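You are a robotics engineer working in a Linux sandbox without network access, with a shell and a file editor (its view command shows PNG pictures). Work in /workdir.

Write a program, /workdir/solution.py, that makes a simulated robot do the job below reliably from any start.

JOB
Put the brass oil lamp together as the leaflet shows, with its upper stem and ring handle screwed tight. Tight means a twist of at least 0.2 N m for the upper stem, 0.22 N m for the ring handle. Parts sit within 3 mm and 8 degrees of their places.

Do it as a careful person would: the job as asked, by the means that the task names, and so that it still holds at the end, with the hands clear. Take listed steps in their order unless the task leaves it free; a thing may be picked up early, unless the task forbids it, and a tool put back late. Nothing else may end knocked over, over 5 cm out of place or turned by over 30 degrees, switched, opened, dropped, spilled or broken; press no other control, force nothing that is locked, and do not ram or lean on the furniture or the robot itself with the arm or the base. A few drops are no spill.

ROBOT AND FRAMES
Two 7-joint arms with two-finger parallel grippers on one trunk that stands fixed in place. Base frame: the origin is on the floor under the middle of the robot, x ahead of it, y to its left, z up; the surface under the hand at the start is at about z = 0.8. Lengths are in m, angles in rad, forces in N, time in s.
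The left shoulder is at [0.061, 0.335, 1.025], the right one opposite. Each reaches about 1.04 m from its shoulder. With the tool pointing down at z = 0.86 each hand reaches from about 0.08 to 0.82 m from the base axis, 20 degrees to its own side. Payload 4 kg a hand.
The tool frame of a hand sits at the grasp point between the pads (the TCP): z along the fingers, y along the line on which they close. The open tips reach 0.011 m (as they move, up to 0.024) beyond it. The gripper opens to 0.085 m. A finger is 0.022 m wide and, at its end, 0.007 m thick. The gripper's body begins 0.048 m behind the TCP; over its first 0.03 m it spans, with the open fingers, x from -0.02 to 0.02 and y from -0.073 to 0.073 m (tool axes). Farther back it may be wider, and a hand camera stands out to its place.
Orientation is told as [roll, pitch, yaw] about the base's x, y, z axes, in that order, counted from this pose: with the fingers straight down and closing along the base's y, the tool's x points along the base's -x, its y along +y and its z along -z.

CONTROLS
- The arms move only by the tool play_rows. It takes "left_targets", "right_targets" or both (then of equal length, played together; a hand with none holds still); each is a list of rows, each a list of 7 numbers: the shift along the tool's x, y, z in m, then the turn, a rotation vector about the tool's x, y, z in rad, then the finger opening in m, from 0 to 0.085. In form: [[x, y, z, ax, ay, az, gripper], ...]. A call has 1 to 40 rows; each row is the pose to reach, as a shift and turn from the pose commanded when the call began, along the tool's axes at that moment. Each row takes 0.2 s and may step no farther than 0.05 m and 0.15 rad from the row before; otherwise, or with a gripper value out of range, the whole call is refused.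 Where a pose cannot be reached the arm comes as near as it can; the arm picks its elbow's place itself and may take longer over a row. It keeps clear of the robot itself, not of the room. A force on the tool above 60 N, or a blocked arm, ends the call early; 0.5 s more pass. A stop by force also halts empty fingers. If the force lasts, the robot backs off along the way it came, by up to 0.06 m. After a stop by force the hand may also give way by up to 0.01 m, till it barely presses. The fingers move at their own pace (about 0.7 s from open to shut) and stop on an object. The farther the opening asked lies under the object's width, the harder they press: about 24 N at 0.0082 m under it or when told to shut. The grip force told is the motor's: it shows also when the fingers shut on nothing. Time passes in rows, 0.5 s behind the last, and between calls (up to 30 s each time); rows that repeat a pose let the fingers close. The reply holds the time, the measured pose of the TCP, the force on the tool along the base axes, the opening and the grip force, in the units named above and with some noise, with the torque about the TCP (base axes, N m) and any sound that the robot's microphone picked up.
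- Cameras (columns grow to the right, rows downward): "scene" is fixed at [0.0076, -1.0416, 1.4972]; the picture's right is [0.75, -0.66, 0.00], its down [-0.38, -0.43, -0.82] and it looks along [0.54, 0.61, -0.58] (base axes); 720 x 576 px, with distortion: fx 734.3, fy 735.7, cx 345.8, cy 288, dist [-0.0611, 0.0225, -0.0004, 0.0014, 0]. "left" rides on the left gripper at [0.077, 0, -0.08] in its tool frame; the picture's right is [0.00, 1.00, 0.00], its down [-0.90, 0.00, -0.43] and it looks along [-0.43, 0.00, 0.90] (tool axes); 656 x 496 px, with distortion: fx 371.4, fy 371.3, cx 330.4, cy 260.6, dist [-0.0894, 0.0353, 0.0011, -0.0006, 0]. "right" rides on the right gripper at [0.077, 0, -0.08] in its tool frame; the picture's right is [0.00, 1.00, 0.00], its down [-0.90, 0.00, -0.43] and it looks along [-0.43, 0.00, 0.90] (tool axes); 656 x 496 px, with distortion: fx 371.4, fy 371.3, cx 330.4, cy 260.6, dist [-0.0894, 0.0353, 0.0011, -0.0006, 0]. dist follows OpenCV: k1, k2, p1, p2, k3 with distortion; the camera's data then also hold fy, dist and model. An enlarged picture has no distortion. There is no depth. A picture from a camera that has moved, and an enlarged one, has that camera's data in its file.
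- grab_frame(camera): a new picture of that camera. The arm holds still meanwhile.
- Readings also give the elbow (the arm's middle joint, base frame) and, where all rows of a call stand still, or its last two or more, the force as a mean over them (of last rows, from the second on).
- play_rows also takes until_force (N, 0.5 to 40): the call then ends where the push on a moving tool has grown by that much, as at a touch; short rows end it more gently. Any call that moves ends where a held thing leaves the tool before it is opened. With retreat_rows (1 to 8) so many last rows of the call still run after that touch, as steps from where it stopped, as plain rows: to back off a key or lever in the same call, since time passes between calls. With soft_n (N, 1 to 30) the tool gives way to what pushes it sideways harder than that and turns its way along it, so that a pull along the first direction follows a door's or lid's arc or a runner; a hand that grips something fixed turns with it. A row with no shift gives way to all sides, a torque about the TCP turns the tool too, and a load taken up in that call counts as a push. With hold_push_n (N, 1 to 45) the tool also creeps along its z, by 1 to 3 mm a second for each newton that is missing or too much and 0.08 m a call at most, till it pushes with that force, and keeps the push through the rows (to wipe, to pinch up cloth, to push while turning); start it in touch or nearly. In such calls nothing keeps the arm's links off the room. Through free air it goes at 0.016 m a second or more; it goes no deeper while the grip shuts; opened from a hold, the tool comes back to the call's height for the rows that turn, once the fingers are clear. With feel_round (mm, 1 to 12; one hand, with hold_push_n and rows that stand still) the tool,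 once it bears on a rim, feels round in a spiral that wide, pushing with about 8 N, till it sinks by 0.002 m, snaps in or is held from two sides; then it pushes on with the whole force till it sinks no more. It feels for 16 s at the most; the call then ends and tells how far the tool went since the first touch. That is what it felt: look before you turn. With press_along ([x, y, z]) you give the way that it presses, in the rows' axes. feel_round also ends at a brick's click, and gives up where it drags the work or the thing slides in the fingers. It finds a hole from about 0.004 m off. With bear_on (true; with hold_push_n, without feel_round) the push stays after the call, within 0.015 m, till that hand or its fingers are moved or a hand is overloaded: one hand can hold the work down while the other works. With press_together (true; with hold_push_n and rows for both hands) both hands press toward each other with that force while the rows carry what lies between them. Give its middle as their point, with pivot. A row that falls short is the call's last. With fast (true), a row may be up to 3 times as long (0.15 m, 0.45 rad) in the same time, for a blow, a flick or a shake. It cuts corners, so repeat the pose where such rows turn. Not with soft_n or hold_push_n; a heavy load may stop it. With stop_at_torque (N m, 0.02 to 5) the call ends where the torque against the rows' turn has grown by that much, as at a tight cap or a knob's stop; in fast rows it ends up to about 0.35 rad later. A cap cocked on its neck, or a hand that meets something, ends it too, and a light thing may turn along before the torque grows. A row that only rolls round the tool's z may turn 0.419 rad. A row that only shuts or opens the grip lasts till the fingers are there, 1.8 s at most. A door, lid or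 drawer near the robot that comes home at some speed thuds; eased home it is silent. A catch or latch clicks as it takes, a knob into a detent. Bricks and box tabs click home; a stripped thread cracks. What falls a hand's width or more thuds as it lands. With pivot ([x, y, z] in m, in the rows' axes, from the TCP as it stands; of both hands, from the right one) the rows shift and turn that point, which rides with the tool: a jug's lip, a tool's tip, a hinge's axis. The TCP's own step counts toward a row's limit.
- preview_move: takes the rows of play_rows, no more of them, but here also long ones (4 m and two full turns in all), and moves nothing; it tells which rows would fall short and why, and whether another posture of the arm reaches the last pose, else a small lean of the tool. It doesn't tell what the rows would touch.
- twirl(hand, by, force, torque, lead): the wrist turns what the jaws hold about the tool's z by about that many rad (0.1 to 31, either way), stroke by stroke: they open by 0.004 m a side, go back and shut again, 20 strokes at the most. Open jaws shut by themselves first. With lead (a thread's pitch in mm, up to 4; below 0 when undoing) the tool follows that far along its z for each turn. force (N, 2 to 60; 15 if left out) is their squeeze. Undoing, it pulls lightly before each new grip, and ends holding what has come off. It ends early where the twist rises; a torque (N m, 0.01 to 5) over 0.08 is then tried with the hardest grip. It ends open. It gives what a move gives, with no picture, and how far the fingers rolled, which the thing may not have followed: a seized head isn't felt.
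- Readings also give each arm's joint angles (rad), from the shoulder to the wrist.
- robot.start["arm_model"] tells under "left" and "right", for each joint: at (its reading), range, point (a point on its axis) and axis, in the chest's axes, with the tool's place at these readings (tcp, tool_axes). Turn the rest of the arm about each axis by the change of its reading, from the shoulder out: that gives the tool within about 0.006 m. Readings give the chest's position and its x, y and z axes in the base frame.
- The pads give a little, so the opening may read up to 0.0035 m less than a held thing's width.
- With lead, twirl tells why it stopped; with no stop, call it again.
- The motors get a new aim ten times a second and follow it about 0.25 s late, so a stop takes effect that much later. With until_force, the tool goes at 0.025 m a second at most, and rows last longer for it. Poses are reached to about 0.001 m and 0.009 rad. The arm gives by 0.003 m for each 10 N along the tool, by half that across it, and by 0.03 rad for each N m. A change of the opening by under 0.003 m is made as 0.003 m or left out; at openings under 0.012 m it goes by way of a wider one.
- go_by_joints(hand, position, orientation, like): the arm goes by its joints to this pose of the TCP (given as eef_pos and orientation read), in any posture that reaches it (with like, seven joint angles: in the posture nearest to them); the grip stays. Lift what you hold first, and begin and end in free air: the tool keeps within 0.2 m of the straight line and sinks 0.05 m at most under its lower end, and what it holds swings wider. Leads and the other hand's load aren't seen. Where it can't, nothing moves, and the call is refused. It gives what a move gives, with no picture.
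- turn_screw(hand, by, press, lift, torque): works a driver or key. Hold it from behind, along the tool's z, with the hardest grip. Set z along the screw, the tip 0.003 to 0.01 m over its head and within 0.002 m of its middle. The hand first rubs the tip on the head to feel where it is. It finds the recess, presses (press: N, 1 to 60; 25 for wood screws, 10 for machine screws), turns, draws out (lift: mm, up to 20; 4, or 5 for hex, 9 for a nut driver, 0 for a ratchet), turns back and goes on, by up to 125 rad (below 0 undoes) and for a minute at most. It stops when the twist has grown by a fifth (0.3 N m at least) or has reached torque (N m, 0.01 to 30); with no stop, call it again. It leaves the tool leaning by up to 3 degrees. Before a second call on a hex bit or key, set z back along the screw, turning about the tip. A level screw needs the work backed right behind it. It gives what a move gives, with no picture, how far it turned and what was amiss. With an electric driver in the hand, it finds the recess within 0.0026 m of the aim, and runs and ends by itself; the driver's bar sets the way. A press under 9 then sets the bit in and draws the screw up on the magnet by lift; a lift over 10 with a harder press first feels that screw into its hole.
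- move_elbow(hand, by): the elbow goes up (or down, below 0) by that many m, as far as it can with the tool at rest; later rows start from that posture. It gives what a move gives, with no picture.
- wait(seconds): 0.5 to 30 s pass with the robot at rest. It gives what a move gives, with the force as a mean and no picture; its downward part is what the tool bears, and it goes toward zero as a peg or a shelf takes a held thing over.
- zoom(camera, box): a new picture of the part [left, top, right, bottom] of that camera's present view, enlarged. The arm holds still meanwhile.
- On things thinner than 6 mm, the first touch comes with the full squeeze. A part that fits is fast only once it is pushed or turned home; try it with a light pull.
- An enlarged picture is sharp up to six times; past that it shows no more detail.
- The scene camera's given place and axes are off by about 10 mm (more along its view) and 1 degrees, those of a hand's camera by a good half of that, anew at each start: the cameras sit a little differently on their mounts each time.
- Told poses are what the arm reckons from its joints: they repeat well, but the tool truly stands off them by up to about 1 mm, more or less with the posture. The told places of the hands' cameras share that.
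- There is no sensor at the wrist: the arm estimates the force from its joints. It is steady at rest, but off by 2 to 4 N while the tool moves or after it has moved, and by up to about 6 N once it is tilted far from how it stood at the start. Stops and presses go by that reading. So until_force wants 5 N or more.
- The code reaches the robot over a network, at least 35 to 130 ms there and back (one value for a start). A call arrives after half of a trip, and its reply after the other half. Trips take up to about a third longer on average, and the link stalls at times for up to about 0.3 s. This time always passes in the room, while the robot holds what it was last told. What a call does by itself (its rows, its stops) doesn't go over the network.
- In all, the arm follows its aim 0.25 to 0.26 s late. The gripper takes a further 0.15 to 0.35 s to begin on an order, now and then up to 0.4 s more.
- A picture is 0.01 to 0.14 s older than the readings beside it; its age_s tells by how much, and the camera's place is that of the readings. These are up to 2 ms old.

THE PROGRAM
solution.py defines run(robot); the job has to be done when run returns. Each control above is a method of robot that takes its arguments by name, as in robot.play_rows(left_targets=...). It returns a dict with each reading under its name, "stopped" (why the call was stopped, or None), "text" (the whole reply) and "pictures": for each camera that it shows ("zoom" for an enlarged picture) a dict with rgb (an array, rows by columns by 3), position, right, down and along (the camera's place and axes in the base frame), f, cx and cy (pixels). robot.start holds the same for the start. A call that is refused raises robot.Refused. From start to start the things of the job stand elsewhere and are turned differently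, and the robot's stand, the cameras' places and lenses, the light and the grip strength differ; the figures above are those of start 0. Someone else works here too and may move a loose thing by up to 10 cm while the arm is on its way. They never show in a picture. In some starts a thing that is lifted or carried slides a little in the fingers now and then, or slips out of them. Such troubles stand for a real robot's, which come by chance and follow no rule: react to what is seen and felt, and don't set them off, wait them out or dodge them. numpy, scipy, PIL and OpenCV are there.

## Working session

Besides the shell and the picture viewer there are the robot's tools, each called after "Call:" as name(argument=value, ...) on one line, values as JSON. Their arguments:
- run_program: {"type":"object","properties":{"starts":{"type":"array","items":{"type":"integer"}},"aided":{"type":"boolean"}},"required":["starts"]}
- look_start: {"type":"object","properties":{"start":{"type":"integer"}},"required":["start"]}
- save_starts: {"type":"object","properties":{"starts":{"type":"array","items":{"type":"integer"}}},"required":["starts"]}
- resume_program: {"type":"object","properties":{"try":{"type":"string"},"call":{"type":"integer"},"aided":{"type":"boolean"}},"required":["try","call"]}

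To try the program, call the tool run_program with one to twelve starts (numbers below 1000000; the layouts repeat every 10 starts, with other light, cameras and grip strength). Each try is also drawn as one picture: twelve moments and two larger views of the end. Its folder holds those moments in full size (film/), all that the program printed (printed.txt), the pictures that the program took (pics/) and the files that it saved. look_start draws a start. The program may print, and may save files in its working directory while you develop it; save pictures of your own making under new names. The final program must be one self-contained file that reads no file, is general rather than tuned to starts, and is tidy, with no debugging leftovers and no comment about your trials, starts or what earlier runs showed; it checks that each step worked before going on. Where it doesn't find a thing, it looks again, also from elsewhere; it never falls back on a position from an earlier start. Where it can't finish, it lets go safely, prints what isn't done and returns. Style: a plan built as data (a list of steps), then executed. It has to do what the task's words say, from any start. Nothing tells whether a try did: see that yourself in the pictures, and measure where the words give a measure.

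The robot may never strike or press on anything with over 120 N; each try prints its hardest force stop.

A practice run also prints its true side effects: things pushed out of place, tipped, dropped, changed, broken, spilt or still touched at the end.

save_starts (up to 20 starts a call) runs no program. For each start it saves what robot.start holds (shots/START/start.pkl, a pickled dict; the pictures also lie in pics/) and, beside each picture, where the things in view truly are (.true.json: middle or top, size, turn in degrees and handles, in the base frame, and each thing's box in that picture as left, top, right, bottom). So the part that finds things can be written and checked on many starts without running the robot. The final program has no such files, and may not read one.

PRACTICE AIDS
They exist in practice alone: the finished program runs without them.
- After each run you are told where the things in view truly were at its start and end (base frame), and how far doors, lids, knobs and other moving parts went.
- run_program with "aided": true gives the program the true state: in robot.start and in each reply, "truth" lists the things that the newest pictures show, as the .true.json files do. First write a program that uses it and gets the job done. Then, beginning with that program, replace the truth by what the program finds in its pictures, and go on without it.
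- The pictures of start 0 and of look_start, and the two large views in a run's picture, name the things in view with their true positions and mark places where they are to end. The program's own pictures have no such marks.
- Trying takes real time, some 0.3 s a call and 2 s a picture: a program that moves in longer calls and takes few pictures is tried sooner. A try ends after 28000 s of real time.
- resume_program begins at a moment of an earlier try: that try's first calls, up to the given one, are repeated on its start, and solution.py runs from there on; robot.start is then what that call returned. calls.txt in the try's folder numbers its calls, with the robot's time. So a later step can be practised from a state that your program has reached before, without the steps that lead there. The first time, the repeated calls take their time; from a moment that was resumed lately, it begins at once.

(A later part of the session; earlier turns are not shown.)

```bash
cd /workdir && cat src/e_*.py src/f_*.py src/g_*.py
```

```text
# ---------------------------------------------------------------- fitting shapes to pictures

def first_hit(view, uv, bodies):
    """The depth at which the rays through these pixels first meet a (shape, pose) of the list."""
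    depth = np.full(len(uv), np.inf)
    if not len(uv):
        return depth
    rays, low, high = view.rays(uv), uv.min(0), uv.max(0)
    for shape, T in bodies:
        C = inv(view.T) @ T
        x = apply(C, shape.middle)
        if x[2] > 2 * shape.radius:
            centre, reach = (view.K @ x)[:2] / x[2], 1.6 * view.K[0, 0] * shape.radius / (x[2] - shape.radius)
            if (centre + reach < low).any() or (centre - reach > high).any():
                continue
        normals = shape.normals @ C[:3, :3].T
        offset = (normals * apply(C, shape.faces[:, 0])).sum(1)
        faces = apply(C, shape.faces[offset < 0].reshape(-1, 3)).reshape(-1, 4, 3)
        normals, offset = normals[offset < 0], offset[offset < 0]
        walls = np.cross(faces, np.roll(faces, -1, 1)).astype(np.float32)
        flat = rays.astype(np.float32)
        within = flat @ walls[:, 0].T <= 0
        for k in (1, 2, 3):
            within &= flat @ walls[:, k].T <= 0
        ray, face = np.nonzero(within)
        np.minimum.at(depth, ray, offset[face] / np.minimum((rays[ray] * normals[face]).sum(1), -1e-9))
    return depth


def visible_edges(view, shape, T, others, most=260):
    """Points on the outline and sharp edges of a shape that a view shows.

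    Gives their places, outward directions in the picture, the lengths they stand for and
    whether each lies on the outline against the background.
    """
    sight = unit(shape.edge_at - apply(inv(T), view.eye))
    facing = (shape.edge_normals * sight[:, None]).sum(2)
    contour = facing[:, 0] * facing[:, 1] < 0
    k = np.nonzero(contour | (shape.edge_sharp & (facing.max(1) < 0)))[0]
    k = k[view.inside(view.project(apply(T, shape.edge_at[k]))[0], 4)]
    share = max(1.0, len(k) / (2 * most))
    k = k[(np.arange(int(len(k) / share)) * share).astype(int)]
    at = apply(T, shape.edge_at[k])
    across = np.cross(shape.edge_along[k], sight[k])
    length = shape.edge_length[k] * np.linalg.norm(across, axis=1) * share
    across = unit(across) * np.where((across * shape.edge_normals[k].sum(1)).sum(1) < 0, -1, 1)[:, None]
    uv, depth = view.project(at)
    tangent = unit(view.project(at + MM * shape.edge_along[k] @ T[:3, :3].T)[0] - uv)
    normal = tangent[:, ::-1] * (1, -1)
    normal *= np.where((normal * (view.project(at + MM * across @ T[:3, :3].T)[0] - uv)).sum(1) < 0, -1, 1)[:, None]
    pixel = (view.K[0, 0] / depth)[:, None]
    own = first_hit(view, uv + normal * pixel * 0.15 * MM, [(shape, T)])
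    keep = own > depth - 0.8 * MM
    outline = contour[k] & np.isinf(own)
    if others and keep.any():
        beside = np.concatenate([(uv + normal * pixel * side * MM)[keep] for side in (-0.7, 0.7)])
        keep[keep] = first_hit(view, beside, others).reshape(2, -1).min(0) > depth[keep] - 1 * MM
    return at[keep], normal[keep], length[keep], outline[keep]


def find_edges(view, at, normal, outline, reach):
    """How far along its normal (m) the picture shows each edge point, and how clearly."""
    uv, depth = view.project(at)
    pixel = view.K[0, 0] / depth
    step = np.maximum(reach * pixel / 12, 0.5)
    index = np.arange(-16, 17)
    line = uv[:, None] + normal[:, None] * (step[:, None] * index)[..., None]
    aside = (normal[:, ::-1] * (1, -1) * np.clip(0.3 * MM * pixel, 0.7, 2.5)[:, None])[:, None]
    profile = sum(cv2.remap(view.layers, (line + side * aside).astype(np.float32), None, cv2.INTER_LINEAR,
                            borderMode=cv2.BORDER_REPLICATE) for side in (-1, 0, 1)) / 3
    wide = (step < 0.8)[:, None, None]
    slope = np.where(wide, profile[:, 6:-2] - profile[:, 2:-6], profile[:, 5:-3] - profile[:, 3:-5])
    contrast = np.sqrt((slope[..., :3] ** 2) @ np.float32([1, 3, 3]))
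    total = np.cumsum(profile[..., 3], 1) - profile[..., 3] / 2
    drop = (2 * total[:, 4:-4] - total[:, :-8] - total[:, 8:]) / 4
    strength = contrast / (contrast + 0.35) * np.where(outline[:, None], 0.45 + 0.9 * np.maximum(drop, -0.3), 0.6)
    offset = index[4:-4] * (step / pixel)[:, None]
    best = (strength * np.exp(-0.5 * (offset / reach) ** 2))[:, 1:-1].argmax(1) + 1
    rows = np.arange(len(at))
    for _ in range(2):
        best = np.clip(best + contrast[rows[:, None], best[:, None] + (-1, 0, 1)].argmax(1) - 1, 1, 23)
    a, b, c = (contrast[rows, best + d] for d in (-1, 0, 1))
    fine = np.clip((a - c) / np.minimum(2 * (a - 2 * b + c), -1e-6), -0.5, 0.5)
    return offset[rows, best] + fine * step / pixel, strength[rows, best]


@dataclass
class Guess:
    """Where a shape is thought to be, and how far that may be off along and about the axes of a frame.

    swell: by how much the true outline may be fuller or leaner than the shape's.
    A fit moves it, and notes for each view how long its visible edges are and how much of them the picture bears out.
    """
    shape: Shape
    T: np.ndarray
    slack: tuple
    frame: np.ndarray = None
    swell: float = 0.0
    shown: np.ndarray = None
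    borne: np.ndarray = None

    @property
    def support(self):
        return self.borne.sum() / max(self.shown.sum(), 1e-9)

    @property
    def clear(self):
        """Whether the pictures together, or one of them alone, bear the guess out."""
        return (self.borne.sum() > 0.4 * self.shown.sum() + 2 * MM) or (self.borne > 0.45 * self.shown + 5 * MM).any()


def fit(guesses, views, others=(), reaches=(4, 2.5, 1.5, 0.8), drifts=0.0):
    """Moves the guesses till their edges lie on those in the views; drifts tells how far each camera may be off."""
    frames = [pose(p=apply(guess.T, guess.shape.middle)) if guess.frame is None else guess.frame for guess in guesses]
    starts = [guess.T for guess in guesses]
    drifts = np.repeat(np.broadcast_to(drifts, len(views)), 3)
    prior = np.maximum(np.r_[np.ravel([(*guess.slack, guess.swell) for guess in guesses]), drifts], 1e-6) ** -2
    state = np.zeros(len(prior))
    own, offsets = state[:7 * len(guesses)].reshape(-1, 7), state[7 * len(guesses):].reshape(-1, 3)
    for reach in reaches:
        found = [np.empty((0, 5 + len(state)))]
        for (n, guess), (k, view) in itertools.product(enumerate(guesses), enumerate(views)):
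            about = [*others, *((other.shape, other.T) for other in guesses if other is not guess)]
            about = [(shape, shifted(T, offsets[k])) for shape, T in about] + fingers_in(view)
            at, normal, length, outline = visible_edges(view, guess.shape, shifted(guess.T, offsets[k]), about)
            if len(at) >= 3:
                uv, depth = view.project(at)
                push = np.c_[normal, -(normal * view.rays(uv)[:, :2]).sum(1)] @ view.T[:3, :3].T
                local, J = push @ frames[n][:3, :3], np.zeros((len(at), len(state)))
                J[:, 7 * n:7 * n + 7] = np.c_[local, np.cross(apply(inv(frames[n]), at) - own[n, :3], local), outline]
                J[:, own.size + 3 * k:own.size + 3 * k + 3] = push
                found.append(np.c_[(*find_edges(view, at, normal, outline, reach * MM), length * np.where(outline, 1.0, 0.6),
                                    depth / view.K[0, 0], np.full(len(at), n * len(views) + k), J)])
        (gap, strength, length, size, pair), J = np.concatenate(found)[:, :5].T, np.concatenate(found)[:, 5:]
        sharp, move = np.maximum(0.15 * MM, 0.45 * size), np.zeros(len(state))
        for tolerance in (0.6, 0.4, 0.25, 0.2, 0.2):
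            scale = np.maximum(sharp, tolerance * reach * MM)
            w = np.maximum(strength, 0) * length / (3 * MM) / (scale ** 2 + (gap - J @ move) ** 2) ** 2 * scale ** 2
            move = np.linalg.solve(J.T @ (J * w[:, None]) + np.diag(prior), J.T @ (w * gap) - prior * state)
        offsets += move[own.size:].reshape(-1, 3)
        close = np.exp(-0.5 * ((gap - J @ move) / (2 * sharp)) ** 2) * ramp(strength, 0.05, 0.25)
        shown, borne = (np.bincount(pair.astype(int), length * share, len(guesses) * len(views)).reshape(len(guesses), -1)
                        for share in (1.0, close))
        for n, (guess, step) in enumerate(zip(guesses, move[:own.size].reshape(-1, 7))):
            own[n, :6] = np.r_[own[n, :3] + step[:3], rotvec(rot(step[3:6]) @ rot(own[n, 3:6]))]
            guess.T = frames[n] @ pose(rot(own[n, 3:6]), own[n, :3]) @ inv(frames[n]) @ starts[n]
            guess.shown, guess.borne = shown[n], borne[n]


# ---------------------------------------------------------------- an arm's kinematics

def euler_zyz(R):
    """Both sets of z-y-z angles of rotations, along a new next to last axis."""
    a, c = np.arctan2(R[..., 1, 2], R[..., 0, 2]), np.arctan2(R[..., 2, 1], -R[..., 2, 0])
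    b = np.arccos(np.clip(R[..., 2, 2], -1, 1))
    return np.stack([np.stack([a, b, c], -1), np.stack([a + np.pi, -b, c + np.pi], -1)], -2)


class Chain:
    """Seven joints: a shoulder and a wrist of three each, with an elbow between."""
    SWIVELS = np.linspace(-0.6, 1.2, 7)

    def __init__(self, model, chest, side):
        T = np.eye(4)
        axes, points = [], []
        for axis, point, angle in zip(unit(model["axis"]), np.array(model["point"]), model["at"]):
            axes.append(T[:3, :3] @ axis)
            points.append(apply(T, point))
            T = T @ pose(p=point) @ pose(rot(-angle * axis)) @ pose(p=-point)
        self.home = T @ pose(rot(rotvec(np.array(model["tool_axes"]).T)), model["tcp"])
        self.axes, self.points, self.chest, self.side = np.array(axes), np.array(points), chest, side
        self.limit = np.array(model["range"])
        self.upper, self.fore, self.hand = np.diff([*self.points[[1, 3, 5], 2], self.home[2, 3]])
        self.shoulder = np.array([*self.points[0, :2], self.points[1, 2]])

    def forward(self, q):
        """Tool poses, joint axes and points on them for a stack of postures."""
        R, t = np.tile(self.chest[:3, :3], (len(q), 1, 1)), np.tile(self.chest[:3, 3], (len(q), 1))
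        turns = rot((q[..., None] * self.axes).reshape(-1, 3)).reshape(-1, 7, 3, 3)
        axes, points = np.empty((2, len(q), 7, 3))
        for j in range(7):
            axes[:, j], points[:, j] = R @ self.axes[j], R @ self.points[j] + t
            R = R @ turns[:, j]
            t = points[:, j] - R @ self.points[j]
        return pose(R, t) @ self.home, axes, points

    def strain(self, q):
        """How awkward postures are; endless beyond the joints' ranges."""
        spare = np.minimum(q - self.limit[:, 0], self.limit[:, 1] - q)
        cost = (ramp(spare, 0.7, 0.1) ** 2).sum(-1) + 0.4 * ramp(np.abs(q[..., 5]), 0.4, 0.1)
        cost += 0.03 * (q[..., [0, 2, 4, 6]] ** 2).sum(-1)
        return np.where((spare > (0.1, 0.1, 0.1, 0.22, 0.1, 0.1, 0.1)).all(-1), cost, np.inf)

    def postures(self, tools):
        """For each tool pose, postures that reach it to a few mm, and how awkward each is."""
        T = inv(self.chest) @ tools
        wrist = T[:, :3, 3] - self.hand * T[:, :3, 2] - self.shoulder
        along = unit(wrist)[:, None]
        bend = np.arccos(np.clip(((wrist ** 2).sum(1) - self.upper ** 2 - self.fore ** 2) / (2 * self.upper * self.fore), -1, 1))
        lift = np.arctan2(self.fore * np.sin(bend), self.upper + self.fore * np.cos(bend))[:, None, None]
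        above = unit(UP - along * along[..., 2:])
        out = np.cos(self.SWIVELS)[:, None] * above + np.sin(self.SWIVELS)[:, None] * self.side * np.cross(above, along)
        z, y = np.cos(lift) * along + np.sin(lift) * out, np.cross(out, along)
        upper = np.stack([np.cross(y, z), y, z], -1)
        fore = upper @ rot(np.outer(bend, EY))[:, None]
        q = np.empty((len(T), len(self.SWIVELS), 2, 2, 7))
        q[..., :3], q[..., 3] = euler_zyz(upper)[:, :, :, None], bend[:, None, None, None]
        q[..., 4:] = euler_zyz(np.swapaxes(fore, -1, -2) @ (T[:, :3, :3] @ self.home[:3, :3].T)[:, None])[:, :, None]
        q = wrap(q * np.sign(self.axes.sum(1)))
        cost = self.strain(q) + 0.35 * (self.SWIVELS[:, None, None] - 0.3) ** 2
        return q.reshape(len(T), -1, 7), cost.reshape(len(T), -1)

    def follow(self, q, tools):
        """The postures that take the tool through these poses with least motion, or None if it falls short."""
        path = []
        for goal in tools:
            for _ in range(14):
                (T,), (axes,), (points,) = self.forward(q[None])
                error = np.r_[goal[:3, 3] - T[:3, 3], 0.3 * rotvec(goal[:3, :3] @ T[:3, :3].T)]
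                if np.linalg.norm(error) < 0.3 * MM:
                    break
                J = np.c_[np.cross(axes, T[:3, 3] - points), 0.3 * axes].T
                step = J.T @ np.linalg.solve(J @ J.T + 5e-5 * np.eye(6), error)
                q = q + step * min(1, 0.3 / np.abs(step).max())
            else:
                return None
            if (q < self.limit[:, 0] + 0.04).any() or (q > self.limit[:, 1] - 0.04).any():
                return None
            path.append(q)

    def spine(self, q):
        """Points along the upper arm and the forearm for a stack of postures."""
        shoulder, elbow, wrist = np.moveaxis(self.forward(q)[2][:, [1, 3, 5], None], 1, 0)
        share = np.linspace(0, 1, 8)[:, None]
        return np.concatenate([shoulder + (elbow - shoulder) * share[3:], elbow + (wrist - elbow) * share[1:]], 1)


# ---------------------------------------------------------------- one arm of the robot

class Trouble(Exception):
    """A move or a check went wrong."""


class Slip(Trouble):
    """The held thing has left the fingers."""


class Refusal(Trouble):
    """The robot would not do as it was told, and has not moved."""


TOOL_DOWN = np.diag([-1.0, 1.0, -1.0])


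def tool_pose(p, yaw, tilt):
    """The tool leaning toward the heading yaw by tilt, with its camera on the upper side."""
    R = spin(np.add(yaw, np.pi))[..., :3, :3] @ TOOL_DOWN @ rot(np.multiply.outer(tilt, EY))
    return pose(R, p)


def between(A, B, step, turn=0.12):
    """Evenly spaced poses on the straight way from A to B, without A."""
    shift, twist = B[:3, 3] - A[:3, 3], rotvec(B[:3, :3] @ A[:3, :3].T)
    count = int(max(1, np.ceil(np.linalg.norm(shift) / step), np.ceil(np.linalg.norm(twist) / turn)))
    share = np.arange(1, count + 1)[:, None] / count
    return pose(rot(share * twist) @ A[:3, :3], A[:3, 3] + share * shift)


class Arm:
    def __init__(self, robot, hand, readings):
        self.robot, self.hand, self.readings = robot, hand, readings
        chest = pose(np.array(readings["chest axes"]).T, readings["chest position"])
        self.chain = Chain(readings["arm_model"][hand], chest, SIDE[hand])
        self.lens = {key: readings["pictures"][hand][key] for key in ("f", "cx", "cy", "dist")}
        self.mount, self.camera_offset, self.offset = np.eye(4), np.zeros(3), np.zeros(3)
        self.grip, self.gain = WIDE_OPEN, np.ones(3, np.float32)
        self.trail = []
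        self.load = self.hold = self.origin = self.stance = self.other = self.rest = None

    def read(self, name):
        return np.array(self.readings[f"{self.hand}_{name}"])

    @property
    def told(self):
        return pose(Rotation.from_euler("xyz", self.read("orientation")).as_matrix() @ TOOL_DOWN, self.read("eef_pos"))

    @property
    def T(self):
        return shifted(self.told, self.offset)

    @property
    def q(self):
        return self.read("joint angles")

    @property
    def gap(self):
        return float(self.read("finger_gap"))

    @property
    def body(self):
        return finger_shape(round(self.gap / MM), None), self.T

    @property
    def roll_left(self):
        """How far the last joint can still roll the tool clockwise."""
        return self.chain.limit[6, 1] - self.q[6] * np.sign(self.chain.axes[6] @ self.chain.home[:3, 2])

    def call(self, control, **arguments):
        """Uses a control, and checks that nothing has stopped it but what was asked to."""
        try:
            reply = getattr(self.robot, control)(**arguments)
        except self.robot.Refused as refusal:
            raise Refusal(f"{control} was refused: {refusal}") from None
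        self.readings.update({key: value for key, value in reply.items() if key != "pictures"})
        stopped, thing = reply.get("stopped") or "", self.load
        if thing:
            thing.T = self.T @ self.hold
            if "left the tool" in stopped or (self.gap < 2 * MM and thing.kind is not SHADE):
                self.load, thing.lost = None, True
                raise Slip(f"the {thing.kind.name} slipped out of the fingers")
        if stopped and not {"until_force", "stop_at_torque", "feel_round"} & set(arguments):
            raise Trouble(f"the {self.hand} arm was stopped: {stopped}")
        return reply

    def play(self, steps, **options):
        """Plays rows of shifts and turns; tells whether they ended early."""
        rows = np.c_[steps, np.full(len(steps), self.grip)].tolist()
        return bool(self.call("play_rows", **{f"{self.hand}_targets": rows}, **options)["stopped"])

    def rows(self, tools, **options):
        """Takes the tool through these poses; tells whether a touch stopped it."""
        for first in range(0, len(tools), 40):
            D = inv(tools[first - 1] if first else self.T) @ tools[first:first + 40]
            if self.play(np.c_[D[:, :3, 3], rotvec(D[:, :3, :3])], **options):
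                return True
        if np.linalg.norm((tools[-1] - self.T)[:3, 3]) > 12 * MM:
            raise Trouble(f"the {self.hand} arm fell short")
        return False

    def line(self, goal, step=0.02, **options):
        return self.rows(between(self.T, goal, step), **options)

    def roll(self, by, step, lead=0.0, **options):
        """Turns the tool about its own axis, advancing by lead for each turn; tells whether a twist stopped it."""
        angles = np.linspace(0, by, 1 + int(np.ceil(abs(by) / step)))[1:]
        return self.play(np.outer(angles, (0, 0, lead / (2 * np.pi), 0, 0, 1)), **options)

    def fingers(self, opening):
        opening = float(np.clip(opening, 0, WIDE_OPEN))
        if opening != self.grip:
            self.grip = opening
            self.play(np.zeros((1, 6)))

    def swing_to(self, q):
        """Goes by the joints to this posture."""
        T = self.chain.forward(q[None])[0][0]
        angles = Rotation.from_matrix(T[:3, :3] @ TOOL_DOWN).as_euler("xyz")
        self.call("go_by_joints", hand=self.hand, position=T[:3, 3].tolist(), orientation=angles.tolist(), like=q.tolist())

    def correct(self, view):
        view.T = shifted(view.told @ self.mount, self.camera_offset + self.offset)
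        view.tool, view.gain = shifted(view.told_tool, self.offset), self.gain
        return view

    def frame(self):
        picture = self.call("grab_frame", camera=self.hand)["pictures"][self.hand]
        return self.correct(View(picture, self.hand, self.gap, self.told))

    def zoom(self, centre, radius):
        """An enlarged picture of the ball about centre."""
        lens, size = self.lens, np.array([656, 496])
        x = apply(inv(self.T @ CAMERA @ self.mount), centre)
        uv = x[:2] / max(x[2], 0.03)
        spread = min(uv @ uv, 1.5)
        uv = uv * (1 + lens["dist"][0] * spread + lens["dist"][1] * spread ** 2) * lens["f"] + (lens["cx"], lens["cy"])
        half = np.clip(lens["f"] * radius / max(x[2], 0.03), 41, 248) * size / size[1]
        uv = np.clip(uv, half, size - half)
        box = np.r_[uv - half, uv + half].round().astype(int).tolist()
        picture = self.call("zoom", camera=self.hand, box=box)["pictures"]["zoom"]
        return self.correct(View(picture, self.hand, self.gap, self.told))
```

```bash
cd /workdir && cat src/h_*.py src/i_*.py
```

```text
# ---------------------------------------------------------------- what stands on the table, and ways round it

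MAT_THICKNESS = 14 * MM
SHADE_BLOCK = Shape(prism(oblong(8, 13.5), 0, 13))
FIELD_ORIGIN, FIELD_SIZE = np.array([0.36, -0.64]), np.array([0.70, 1.28])


class Bench:
    """The table with its mats, the lamp's parts and everything else that is in the way."""

    def __init__(self):
        self.table, self.edge = 0.8, (0.0, 0.0)
        self.mats, self.blocks, self.things = [], [], []
        self.clutter, self.spot, self.done, self.tried = np.empty((0, 3)), None, {}, []

    def part(self, kind):
        return next(thing for thing in self.things if thing.kind is kind)

    @property
    def loose(self):
        return [thing for thing in self.things if thing not in self.done.values()]

    @property
    def missing(self):
        """The sorts of part whose place is not known, once for each piece."""
        return [kind for kind in KINDS for _ in range(kind.count - sum(thing.kind is kind for thing in self.things))]

    def add(self, thing):
        """Notes a part, and the block that holds it if it is a standing shade."""
        self.things.append(thing)
        T = pose(spin(heading(thing.T))[:3, :3], (*thing.T[:2, 3], self.table + MAT_THICKNESS))
        known = any(np.linalg.norm((block - T)[:2, 3]) < 0.01 for _, block in self.blocks)
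        if thing.kind is SHADE and thing.T[2, 2] > 0.95 and not known:
            self.blocks.append((SHADE_BLOCK, T))

    def move(self, part, T):
        """Notes where a part stands; those that it bears go with it."""
        for thing in self.things:
            if thing.host is part:
                self.move(thing, T @ inv(part.T) @ thing.T)
        part.T = T

    def drop_lost(self):
        """Strikes off the parts that have gone astray and the steps done with them; gives those parts."""
        lost = [thing for thing in self.things if thing.lost]
        self.things = [thing for thing in self.things if not thing.lost]
        self.done = {step: thing for step, thing in self.done.items() if thing not in lost}
        return lost

    def ground(self, points, border=3 * MM):
        """The height of the table or mat under these points."""
        unseen = (np.abs(points[..., 1]) > FIELD_SIZE[1] / 2) | (points[..., 0] > FIELD_ORIGIN[0] + FIELD_SIZE[0] - 0.05)
        height = self.table + np.where(points[..., 0] > np.polyval(self.edge, points[..., 1]) - 0.02, 0.33 * unseen, -0.15)
        for shape, T in self.mats:
            over = (np.abs(apply(inv(T), points)[..., :2]) < shape.high[:2] + border).all(-1)
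            height[over] = self.table + MAT_THICKNESS
        return height

    def bodies(self, without=()):
        return self.mats + self.blocks + [thing.body for thing in self.things if thing not in without]

    def cloud(self, without=(), cell=3 * MM):
        bodies = self.bodies(without)[len(self.mats):]
        y = np.arange(-0.6, 0.6, 0.01)
        edges = [np.c_[np.polyval(self.edge, y) - 0.01, y, self.table + 0 * y]]
        edges += [apply(T, shape.edge_at[shape.edge_at[:, 2] > 0.013][::2]) for shape, T in self.mats]
        return np.concatenate([self.clutter, *edges] + [apply(T, shape.cloud(cell)) for shape, T in bodies])

    def above_ground(self, tools, points):
        """For each tool pose, how high the lowest of these points of the tool stands."""
        at = points @ np.swapaxes(tools[:, :3, :3], 1, 2) + tools[:, None, :3, 3]
        return (at[..., 2] - self.ground(at)).min(1)


class Space:
    """The free space round one arm, as the bench stands now."""
    MARGIN = 22 * MM

    def __init__(self, bench, arm):
        self.bench, self.arm = bench, arm
        self.points = np.concatenate([bench.cloud([arm.load], 6 * MM), self.of_arm(arm.other, arm.other.q)])
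        self.tree = cKDTree(self.points)
        self.load = apply(arm.hold, arm.load.kind.shape.cloud(8 * MM)) if arm.load else np.empty((0, 3))
        self.gap = max(arm.gap, arm.grip)
        self.headroom = max((kind.height for kind in bench.missing), default=0.0)

    @staticmethod
    def of_arm(arm, q):
        """Points round an arm and its hand, with room to spare."""
        shell = unit([d for d in itertools.product((-1, 0, 1), repeat=3) if any(d)])
        links = arm.chain.spine(q[None])[0][:, None] + 0.08 * shell
        hand = apply(arm.chain.forward(q[None])[0][0], hand_corners(WIDE_OPEN))[::3, None] + 0.025 * shell[::3]
        return thin_out(np.concatenate([links.reshape(-1, 3), hand.reshape(-1, 3)]), 0.015)

    def distance(self, points, most):
        return np.minimum(self.tree.query(points, distance_upper_bound=most)[0], most).min(-1, initial=most)

    def room(self, q):
        """For each posture, how far arm, hand and load stay from everything."""
        tools, spine = self.arm.chain.forward(q)[0], self.arm.chain.spine(q)
        load = self.load @ np.swapaxes(tools[:, :3, :3], 1, 2) + tools[:, None, :3, 3]
        return np.min([hand_room(tools, self.gap, self.points), self.distance(load, 0.03),
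                       self.bench.above_ground(tools, np.r_[hand_corners(self.gap), self.load]) - self.headroom,
                       self.distance(spine, 0.1) - 0.06, (spine[..., 2] - self.bench.ground(spine)).min(1) - 0.06], 0)

    def raised(self, q):
        """Postures with the tool drawn back or lifted from where it is at q, and drawn in as far as the reach asks."""
        chain = self.arm.chain
        T = chain.forward(q[None])[0][0]
        inward = unit((apply(chain.chest, chain.shoulder) - T[:3, 3]) * (1, 1, 0))
        rises = self.bench.table + np.array([0.12, 0.2, 0.3, 0.4]) - T[2, 3]
        for shift in [-0.06 * T[:3, 2], 0.04 * UP, *np.outer(rises[rises > 0.05], UP)]:
            for back in (0.0, 0.04, 0.09, 0.16):
                path = chain.follow(q, between(T, shifted(T, shift + back * inward), 0.06))
                if path is not None and np.isfinite(chain.strain(path[-1])):
                    yield path[-1]
                    break

    def scattered(self, start, goal, count):
        """Free postures round the straight way from start to goal, clear of the trunk."""
        chain, chance = self.arm.chain, np.random.default_rng(count)
        q = start + (goal - start) * chance.random((20 * count, 1)) + chance.normal(0, 0.3, (20 * count, 7))
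        tools, _, joints = chain.forward(q)
        q = q[np.isfinite(chain.strain(q)) & (tools[:, 0, 3] > 0.33) & (joints[:, 5, 0] > 0.25) & (joints[:, 3, 1] * chain.side > 0.2)
              & (tools[:, 2, 3] < self.bench.table + 0.55)][:3 * count]
        return list(q[self.room(q) > self.MARGIN][:count]) if len(q) else []

    def route(self, start, goal):
        """Postures from start to goal between which the joints may go evenly, or None."""
        chain, nodes = self.arm.chain, [start, goal]
        ends = chain.forward(np.array(nodes))[0][:, :3, 3]
        at_ends = np.minimum(self.room(np.array(nodes)) - 3 * MM, self.MARGIN)

        @functools.cache
        def clear(i, j):
            q = np.linspace(nodes[i], nodes[j], 3 + int(np.abs(nodes[j] - nodes[i]) @ (30, 30, 25, 25, 14, 14, 5)))
            away = np.linalg.norm(chain.forward(q)[0][:, None, :3, 3] - ends, axis=-1)
            needed = np.minimum((at_ends + 0.12 * away).min(1), self.MARGIN)
            return all((self.room(q[k::5]) >= needed[k::5]).all() for k in range(min(5, len(q))))

        if clear(0, 1):
            return nodes
        for more in (lambda: [q for via in (start, goal, (start + goal) / 2) for q in self.raised(via)],
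                     lambda: self.arm.trail[-12:], lambda: self.scattered(start, goal, 40)):
            nodes += more()
            lengths = effort(np.array(nodes)[:, None], np.array(nodes)) + 0.3
            for _ in range(300):
                before, way = csgraph.dijkstra(lengths, indices=0, return_predecessors=True)[1], [1]
                while way[0] > 0:
                    way.insert(0, before[way[0]])
                if way[0] < 0:
                    break
                legs = sorted(zip(way, way[1:]), key=min)
                blocked = next((leg for leg in legs if not clear(*sorted(leg))), None)
                if blocked is None:
                    return [nodes[k] for k in way]
                lengths[blocked] = lengths[blocked[::-1]] = np.inf
        return None


def effort(a, b):
    """A measure of the way between postures."""
    return np.linalg.norm((b - a) * (1, 1, 1, 1, 0.7, 0.7, 0.5), axis=-1)


def go_evenly(arm, goal):
    """Takes the arm to a posture with all joints moving evenly: by rows if it is near, else by the joints."""
    start = arm.q
    arm.trail.append(start)
    pieces = int(np.ceil(np.abs(goal - start) @ (1, 1, 1, 1, 0.6, 0.6, 0.2) / 2.5))
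    for q in np.linspace(start, goal, pieces + 1)[1:]:
        tools = arm.chain.forward(np.linspace(arm.q, q, 3 + int(10 * np.abs(q - arm.q).sum())))[0]
        tools = shifted(tools, arm.T[:3, 3] - tools[0, :3, 3])
        by_rows = arm.chain.follow(arm.q, tools[1::3]) if np.abs(q - arm.q).max() < 0.9 else None
        if by_rows is None or np.abs(by_rows[-1] - q).max() > 0.2:
            with contextlib.suppress(Refusal):
                arm.swing_to(q)
                continue
        arm.rows(spaced(tools))


def spaced(tools, step=0.03, turn=0.11):
    """Poses along a path, as far apart as a row may go."""
    D = inv(tools[:-1]) @ tools[1:]
    length = np.maximum(np.linalg.norm(D[:, :3, 3], axis=1) / step, np.linalg.norm(rotvec(D[:, :3, :3]), axis=1) / turn)
    total = np.r_[0, np.cumsum(length + 1e-6)]
    at = np.linspace(0, total[-1], int(total[-1]) + 2)[1:]
    return pose(Slerp(total, Rotation.from_matrix(tools[:, :3, :3]))(at).as_matrix(),
                np.stack([np.interp(at, total, tools[:, k, 3]) for k in range(3)], 1))


# ---------------------------------------------------------------- what the first pictures tell of cameras and table

CLOTH = np.array([184.0, 177.0, 152.0])


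def field_points(cell):
    """The middles of the cells of a level grid over the table; rows run along x."""
    return FIELD_ORIGIN + cell * np.moveaxis(np.indices((FIELD_SIZE / cell).round().astype(int)), 0, -1)


def onto_field(view, image, height, cell):
    return view.onto_plane(image, (*FIELD_ORIGIN, height), cell, tuple((FIELD_SIZE / cell).round().astype(int)))


def silhouette(view, shape, T, mask=None, shrink=1):
    """Paints what a shape covers in a view."""
    mask = np.zeros(view.size[::-1] // shrink, np.uint8) if mask is None else mask
    front = (shape.normals * (apply(inv(T), view.eye) - shape.faces[:, 0])).sum(1) > 0
    uv, depth = view.project(apply(T, shape.faces[front]))
    for quad in (uv[depth.min(1) > 0.01] * 8 / shrink).round().astype(np.int32):
        cv2.fillConvexPoly(mask, quad, 1, shift=3)
    return mask


def unhidden(view):
    """Marks the pixels that show the scene, not the hand or the picture's rim."""
    mask = silhouette(view, *fingers_in(view)[0])
    mask[:3] = mask[-3:] = mask[:, :3] = mask[:, -3:] = 1
    return 1 - cv2.dilate(mask, np.ones((13, 13), np.uint8))


def peak(scores):
    """Where a match is best, from the middle of the search and to a fraction of a cell; None if it is poor."""
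    at = np.array(np.unravel_index(scores.argmax(), scores.shape))
    if scores.max() < 0.85 or at.min() == 0 or at.max() == len(scores) - 1:
        return None
    S = scores[at[0] - 1:at[0] + 2, at[1] - 1:at[1] + 2]
    mixed = (S[0, 0] + S[2, 2] - S[0, 2] - S[2, 0]) / 4
    curve = np.array([[S[0, 1] + S[2, 1] - 2 * S[1, 1], mixed], [mixed, S[1, 0] + S[1, 2] - 2 * S[1, 1]]])
    if np.linalg.eigvalsh(curve)[1] > -0.004:
        return None
    return at - len(scores) // 2 - np.linalg.solve(curve, [S[2, 1] - S[0, 1], S[1, 2] - S[1, 0]]) / 2


def match_marks(views, table, reach, half=14):
    """Finds marks on the table in several views: rows of the mark's number, the view's number and its ray."""
    plans = [onto_field(view, view.rgb[..., 1] // 2 + view.rgb[..., 2] // 2, table, MM) for view in views]
    valid = [np.packbits(cv2.erode(onto_field(view, unhidden(view), table, MM), np.ones((33, 33))), 1) for view in views]
    free = np.pad(np.ones(np.array(plans[0].shape) - 80, np.uint8), 40)
    rows = []
    for plan, shown in zip(plans, valid):
        corners = cv2.goodFeaturesToTrack(cv2.GaussianBlur(plan, (0, 0), 1.5), 150, 0.002, 28,
                                          mask=np.unpackbits(shown, 1) & free, blockSize=15)
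        for c, r in [] if corners is None else corners.reshape(-1, 2).astype(int).tolist():
            def patch(image, size):
                return np.log(image[r - size:r + size + 1, c - size:c + size + 1] + np.float32(10))
            mark, seen = patch(plan, half), []
            for k, view in enumerate(views):
                if mark.std() < 0.35 and valid[k][r, c // 8] & 128 >> c % 8:
                    at = peak(cv2.matchTemplate(patch(plans[k], half + reach), mark, cv2.TM_CCOEFF_NORMED))
                    if at is not None:
                        spot = np.r_[FIELD_ORIGIN + (at + (r, c)) * MM, table]
                        seen.append((len(rows), k, *view.rays(view.project(spot)[0])))
            if len(seen) >= 3:
                rows += seen
                cv2.circle(free, (c, r), 20, 0, -1)
    return np.array(rows).reshape(-1, 5)


def calibrate(arms, views, table):
    """Finds how each hand's camera sits from marks on the table seen from many sides; gives the table's height."""
    for arm in arms.values():
        arm.camera_offset = np.mean([(view.told_tool @ CAMERA - view.told)[:3, 3] for view in views if view.hand == arm.hand], 0)
    spread = np.array([*([0.012] * 3 + [8 * MM] * 3 + [0.5 * MM] * 3) * 2, 0.5 * MM])
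    x = np.zeros(len(spread))

    def cameras(x):
        for arm, own in zip(arms.values(), x[:18].reshape(2, 9)):
            arm.mount, arm.offset = pose(rot(own[:3]), own[3:6]), own[6:]
        return np.array([arms[view.hand].correct(view).T for view in views])

    for reach, scale in ((18, 2 * MM), (5, 0.5 * MM), (4, 0.3 * MM)):
        cameras(x)
        rows = match_marks(views, table + x[18], reach)
        if len(rows) < 100:
            raise Trouble("the table shows too few marks to set the cameras by")
        mark, seen_by = np.unique(rows[:, 0], return_inverse=True)[1], rows[:, 1].astype(int)
        weight = np.ones(len(rows))

        def mean(values):
            return (np.bincount(mark, weight * values) / np.bincount(mark, weight))[mark]

        def misses(x):
            T = cameras(x)[seen_by]
            ray = (T[:, :3, :3] @ rows[:, 2:, None])[..., 0]
            at = T[:, :2, 3] + ray[:, :2] * ((table + x[18] - T[:, 2, 3]) / ray[:, 2])[:, None]
            return (at - np.stack([mean(at[:, 0]), mean(at[:, 1])], 1)) / scale

        for slack in np.maximum(3 - 0.5 * np.arange(10), 1):
            square = (misses(x) ** 2).sum(1)
            weight = 1 / (1 + (square + mean(square)) / slack ** 2 / 2) ** 2
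            miss, w = misses(x).ravel(), np.repeat(weight, 2) * 0.1
            J = np.stack([(misses(x + step).ravel() - miss) / 1e-5 for step in 1e-5 * np.eye(len(x))], 1)
            x = x - np.linalg.solve(J.T @ (J * w[:, None]) + np.diag(spread ** -2), J.T @ (w * miss) + x / spread ** 2)
    cameras(x)
    return table + x[18]


def balance(arm, views, table, cell=4 * MM):
    """Evens out a camera's brightness and colour cast by the pale ground of the tablecloth."""
    own = [view for view in views if view.hand == arm.hand]
    middle = np.abs(field_points(cell)[..., 0] - 0.71) < 0.19
    colours = np.concatenate([onto_field(view, view.rgb, table, cell)[middle & (onto_field(view, unhidden(view), table, cell) > 0)]
                              for view in own]) + np.float32(1)
    pale = colours[colours[:, 1] > np.percentile(colours[:, 1], 60)]
    arm.gain = np.float32(CLOTH / np.median(pale / pale[:, 1:2], 0) / np.median(pale[:, 1]))
    for view in own:
        arm.correct(view)


def find_mats(views, table, cell=2 * MM):
    """The blue mats as (shape, pose)."""
    blue = shown = 0
    for view in views:
        r, g, b = np.moveaxis(np.log(cv2.blur(view.rgb, (3, 3)) * view.gain + 12), 2, 0)
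        free = unhidden(view)
        blue = blue + onto_field(view, ramp(b - r, 0.12, 0.28).astype(np.float32) * free, table + MAT_THICKNESS, cell)
        shown = shown + onto_field(view, free.astype(np.float32), table + MAT_THICKNESS, cell)
    mask = cv2.morphologyEx((blue > 0.65 * shown + 0.5).astype(np.uint8), cv2.MORPH_OPEN, np.ones((3, 3)))
    labels = ndimage.label(cv2.dilate(mask, np.ones((13, 13))))[0] * mask
    mats = []
    for k in np.nonzero(np.bincount(labels.ravel())[1:] * cell ** 2 > 0.01)[0] + 1:
        middle, size, angle = cv2.minAreaRect((field_points(cell)[labels == k] / MM).astype(np.float32))
        shape = Shape(prism(oblong(size[0] / 2 - 0.5, size[1] / 2 - 0.5), 0, MAT_THICKNESS / MM))
        mats.append((shape, shifted(spin(angle * DEG), (middle[0] * MM, middle[1] * MM, table))))
    return mats


def stereo_points(a, b):
    """The points of the room that two views, side by side, both show."""
    if (inv(a.T) @ b.T)[0, 3] < 0:
        a, b = b, a
    x = unit(b.eye - a.eye)
    y = unit(np.cross(a.T[:3, 2], x))
    R = np.stack([x, y, np.cross(x, y)], 1)

    def level(view, image):
        return cv2.warpPerspective(image, a.K @ R.T @ view.T[:3, :3] @ np.linalg.inv(view.K), tuple(view.size))

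    def detail(view):
        grey = np.log(cv2.GaussianBlur(view.rgb.sum(2, dtype=np.float32), (0, 0), 0.8) + 30)
        return level(view, np.clip(128 + 250 * (grey - cv2.GaussianBlur(grey, (0, 0), 6)), 0, 255).astype(np.uint8))

    matcher = cv2.StereoSGBM_create(4, 112, 7, 400, 3000, 1, 31, 12, 150, 1)
    left, right = (np.pad(detail(view), ((0, 0), (116, 0)), constant_values=128) for view in (a, b))
    shift = matcher.compute(left, right)[:, 116:].astype(np.float32) / 16
    grid = np.moveaxis(np.indices(shift.shape, np.float32)[::-1], 0, -1)
    textured = cv2.blur(np.abs(cv2.Sobel(left[:, 116:], cv2.CV_32F, 1, 0)), (9, 9)) > 22
    in_both = level(a, unhidden(a)) & cv2.remap(level(b, unhidden(b)), grid[..., 0] - shift, grid[..., 1], cv2.INTER_NEAREST)
    known = (shift > 4) & textured & (in_both > 0) & (grid % 2 == 0).all(-1)
    depth = a.K[0, 0] * np.linalg.norm(b.eye - a.eye) / shift[known]
    return (a.eye + (a.rays(grid[known]) * depth[:, None]) @ R.T).astype(np.float32)


def find_edge(clouds, table):
    """The table's front edge, as the slope and offset of x over y."""
    points = np.concatenate([cloud[np.abs(cloud[:, 2] - table) < 5 * MM] for cloud in clouds])
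    bands = np.arange(-0.3, 0.31, 0.1)
    fronts = [np.percentile(np.r_[points[np.abs(points[:, 1] - y) < 0.05, 0], 0.6], 2) for y in bands]
    return tuple(stats.theilslopes(fronts, bands)[:2])


def find_relief(views, clouds, table, cell=0.01):
    """The height of whatever stands on the table, over a grid."""
    shape = (*(FIELD_SIZE / cell).round().astype(int), 40)
    corner = np.r_[FIELD_ORIGIN, table]
    hits, passed = np.zeros((2, *shape), np.int8)
    for points in clouds:
        hits += np.histogramdd(points, shape, np.c_[corner, corner + cell * np.array(shape)])[0] >= 5
    hits = np.where(hits > 0, ndimage.maximum_filter(hits, 3), 0)
    voxels = corner + cell * (np.argwhere(hits) + 0.5)
    for view, points in zip(views, clouds):
        uv, depth = view.project(points)
        nearest = np.full(view.size // 4 + 1, np.inf)
        np.minimum.at(nearest, tuple((uv[view.inside(uv)] // 4).astype(int).T), depth[view.inside(uv)])
        uv, depth = view.project(voxels)
        behind = ndimage.minimum_filter(nearest, 4)[tuple(np.clip(uv // 4, 0, view.size // 4).astype(int).T)]
        passed[hits > 0] += view.inside(uv) & np.isfinite(behind) & (behind > depth + 0.025)
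    solid = hits > 2 * passed
    labels = ndimage.label(ndimage.binary_dilation(solid, np.ones((3, 3, 3))))[0]
    solid &= (np.bincount(labels[solid], minlength=labels.max() + 1) >= 12)[labels]
    return ndimage.grey_closing(np.where(solid.any(2), (39.5 - solid[..., ::-1].argmax(2)) * cell, 0), 3)


def clutter_points(bench, relief, cell=0.01):
    """Points over the things in the relief that are neither mats nor parts of the lamp."""
    at = np.dstack([field_points(cell) + cell / 2, bench.table + relief])
    tall = at[..., 2] > bench.ground(at, 0.015) + 0.018
    parts = cKDTree(np.concatenate([np.empty((0, 3))] + [apply(thing.T, thing.kind.shape.cloud(6 * MM)) for thing in bench.things]))
    tall &= parts.query(at, distance_upper_bound=0.03)[0] > 0.022
    labels = ndimage.label(tall, np.ones((3, 3)))[0]
    tall &= np.bincount(labels.ravel())[labels] >= 5
    height = np.where(tall, relief + cell / 2, 0)
    low = np.maximum(ndimage.minimum_filter(height, 3), cell / 2)
    columns = [np.c_[np.tile(spot[:2], (len(z), 1)), bench.table + z]
               for spot, a, b in zip(at[tall], low[tall], height[tall]) for z in [np.arange(b, a - cell / 2, -cell)]]
    return np.concatenate([np.empty((0, 3)), *columns])
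```

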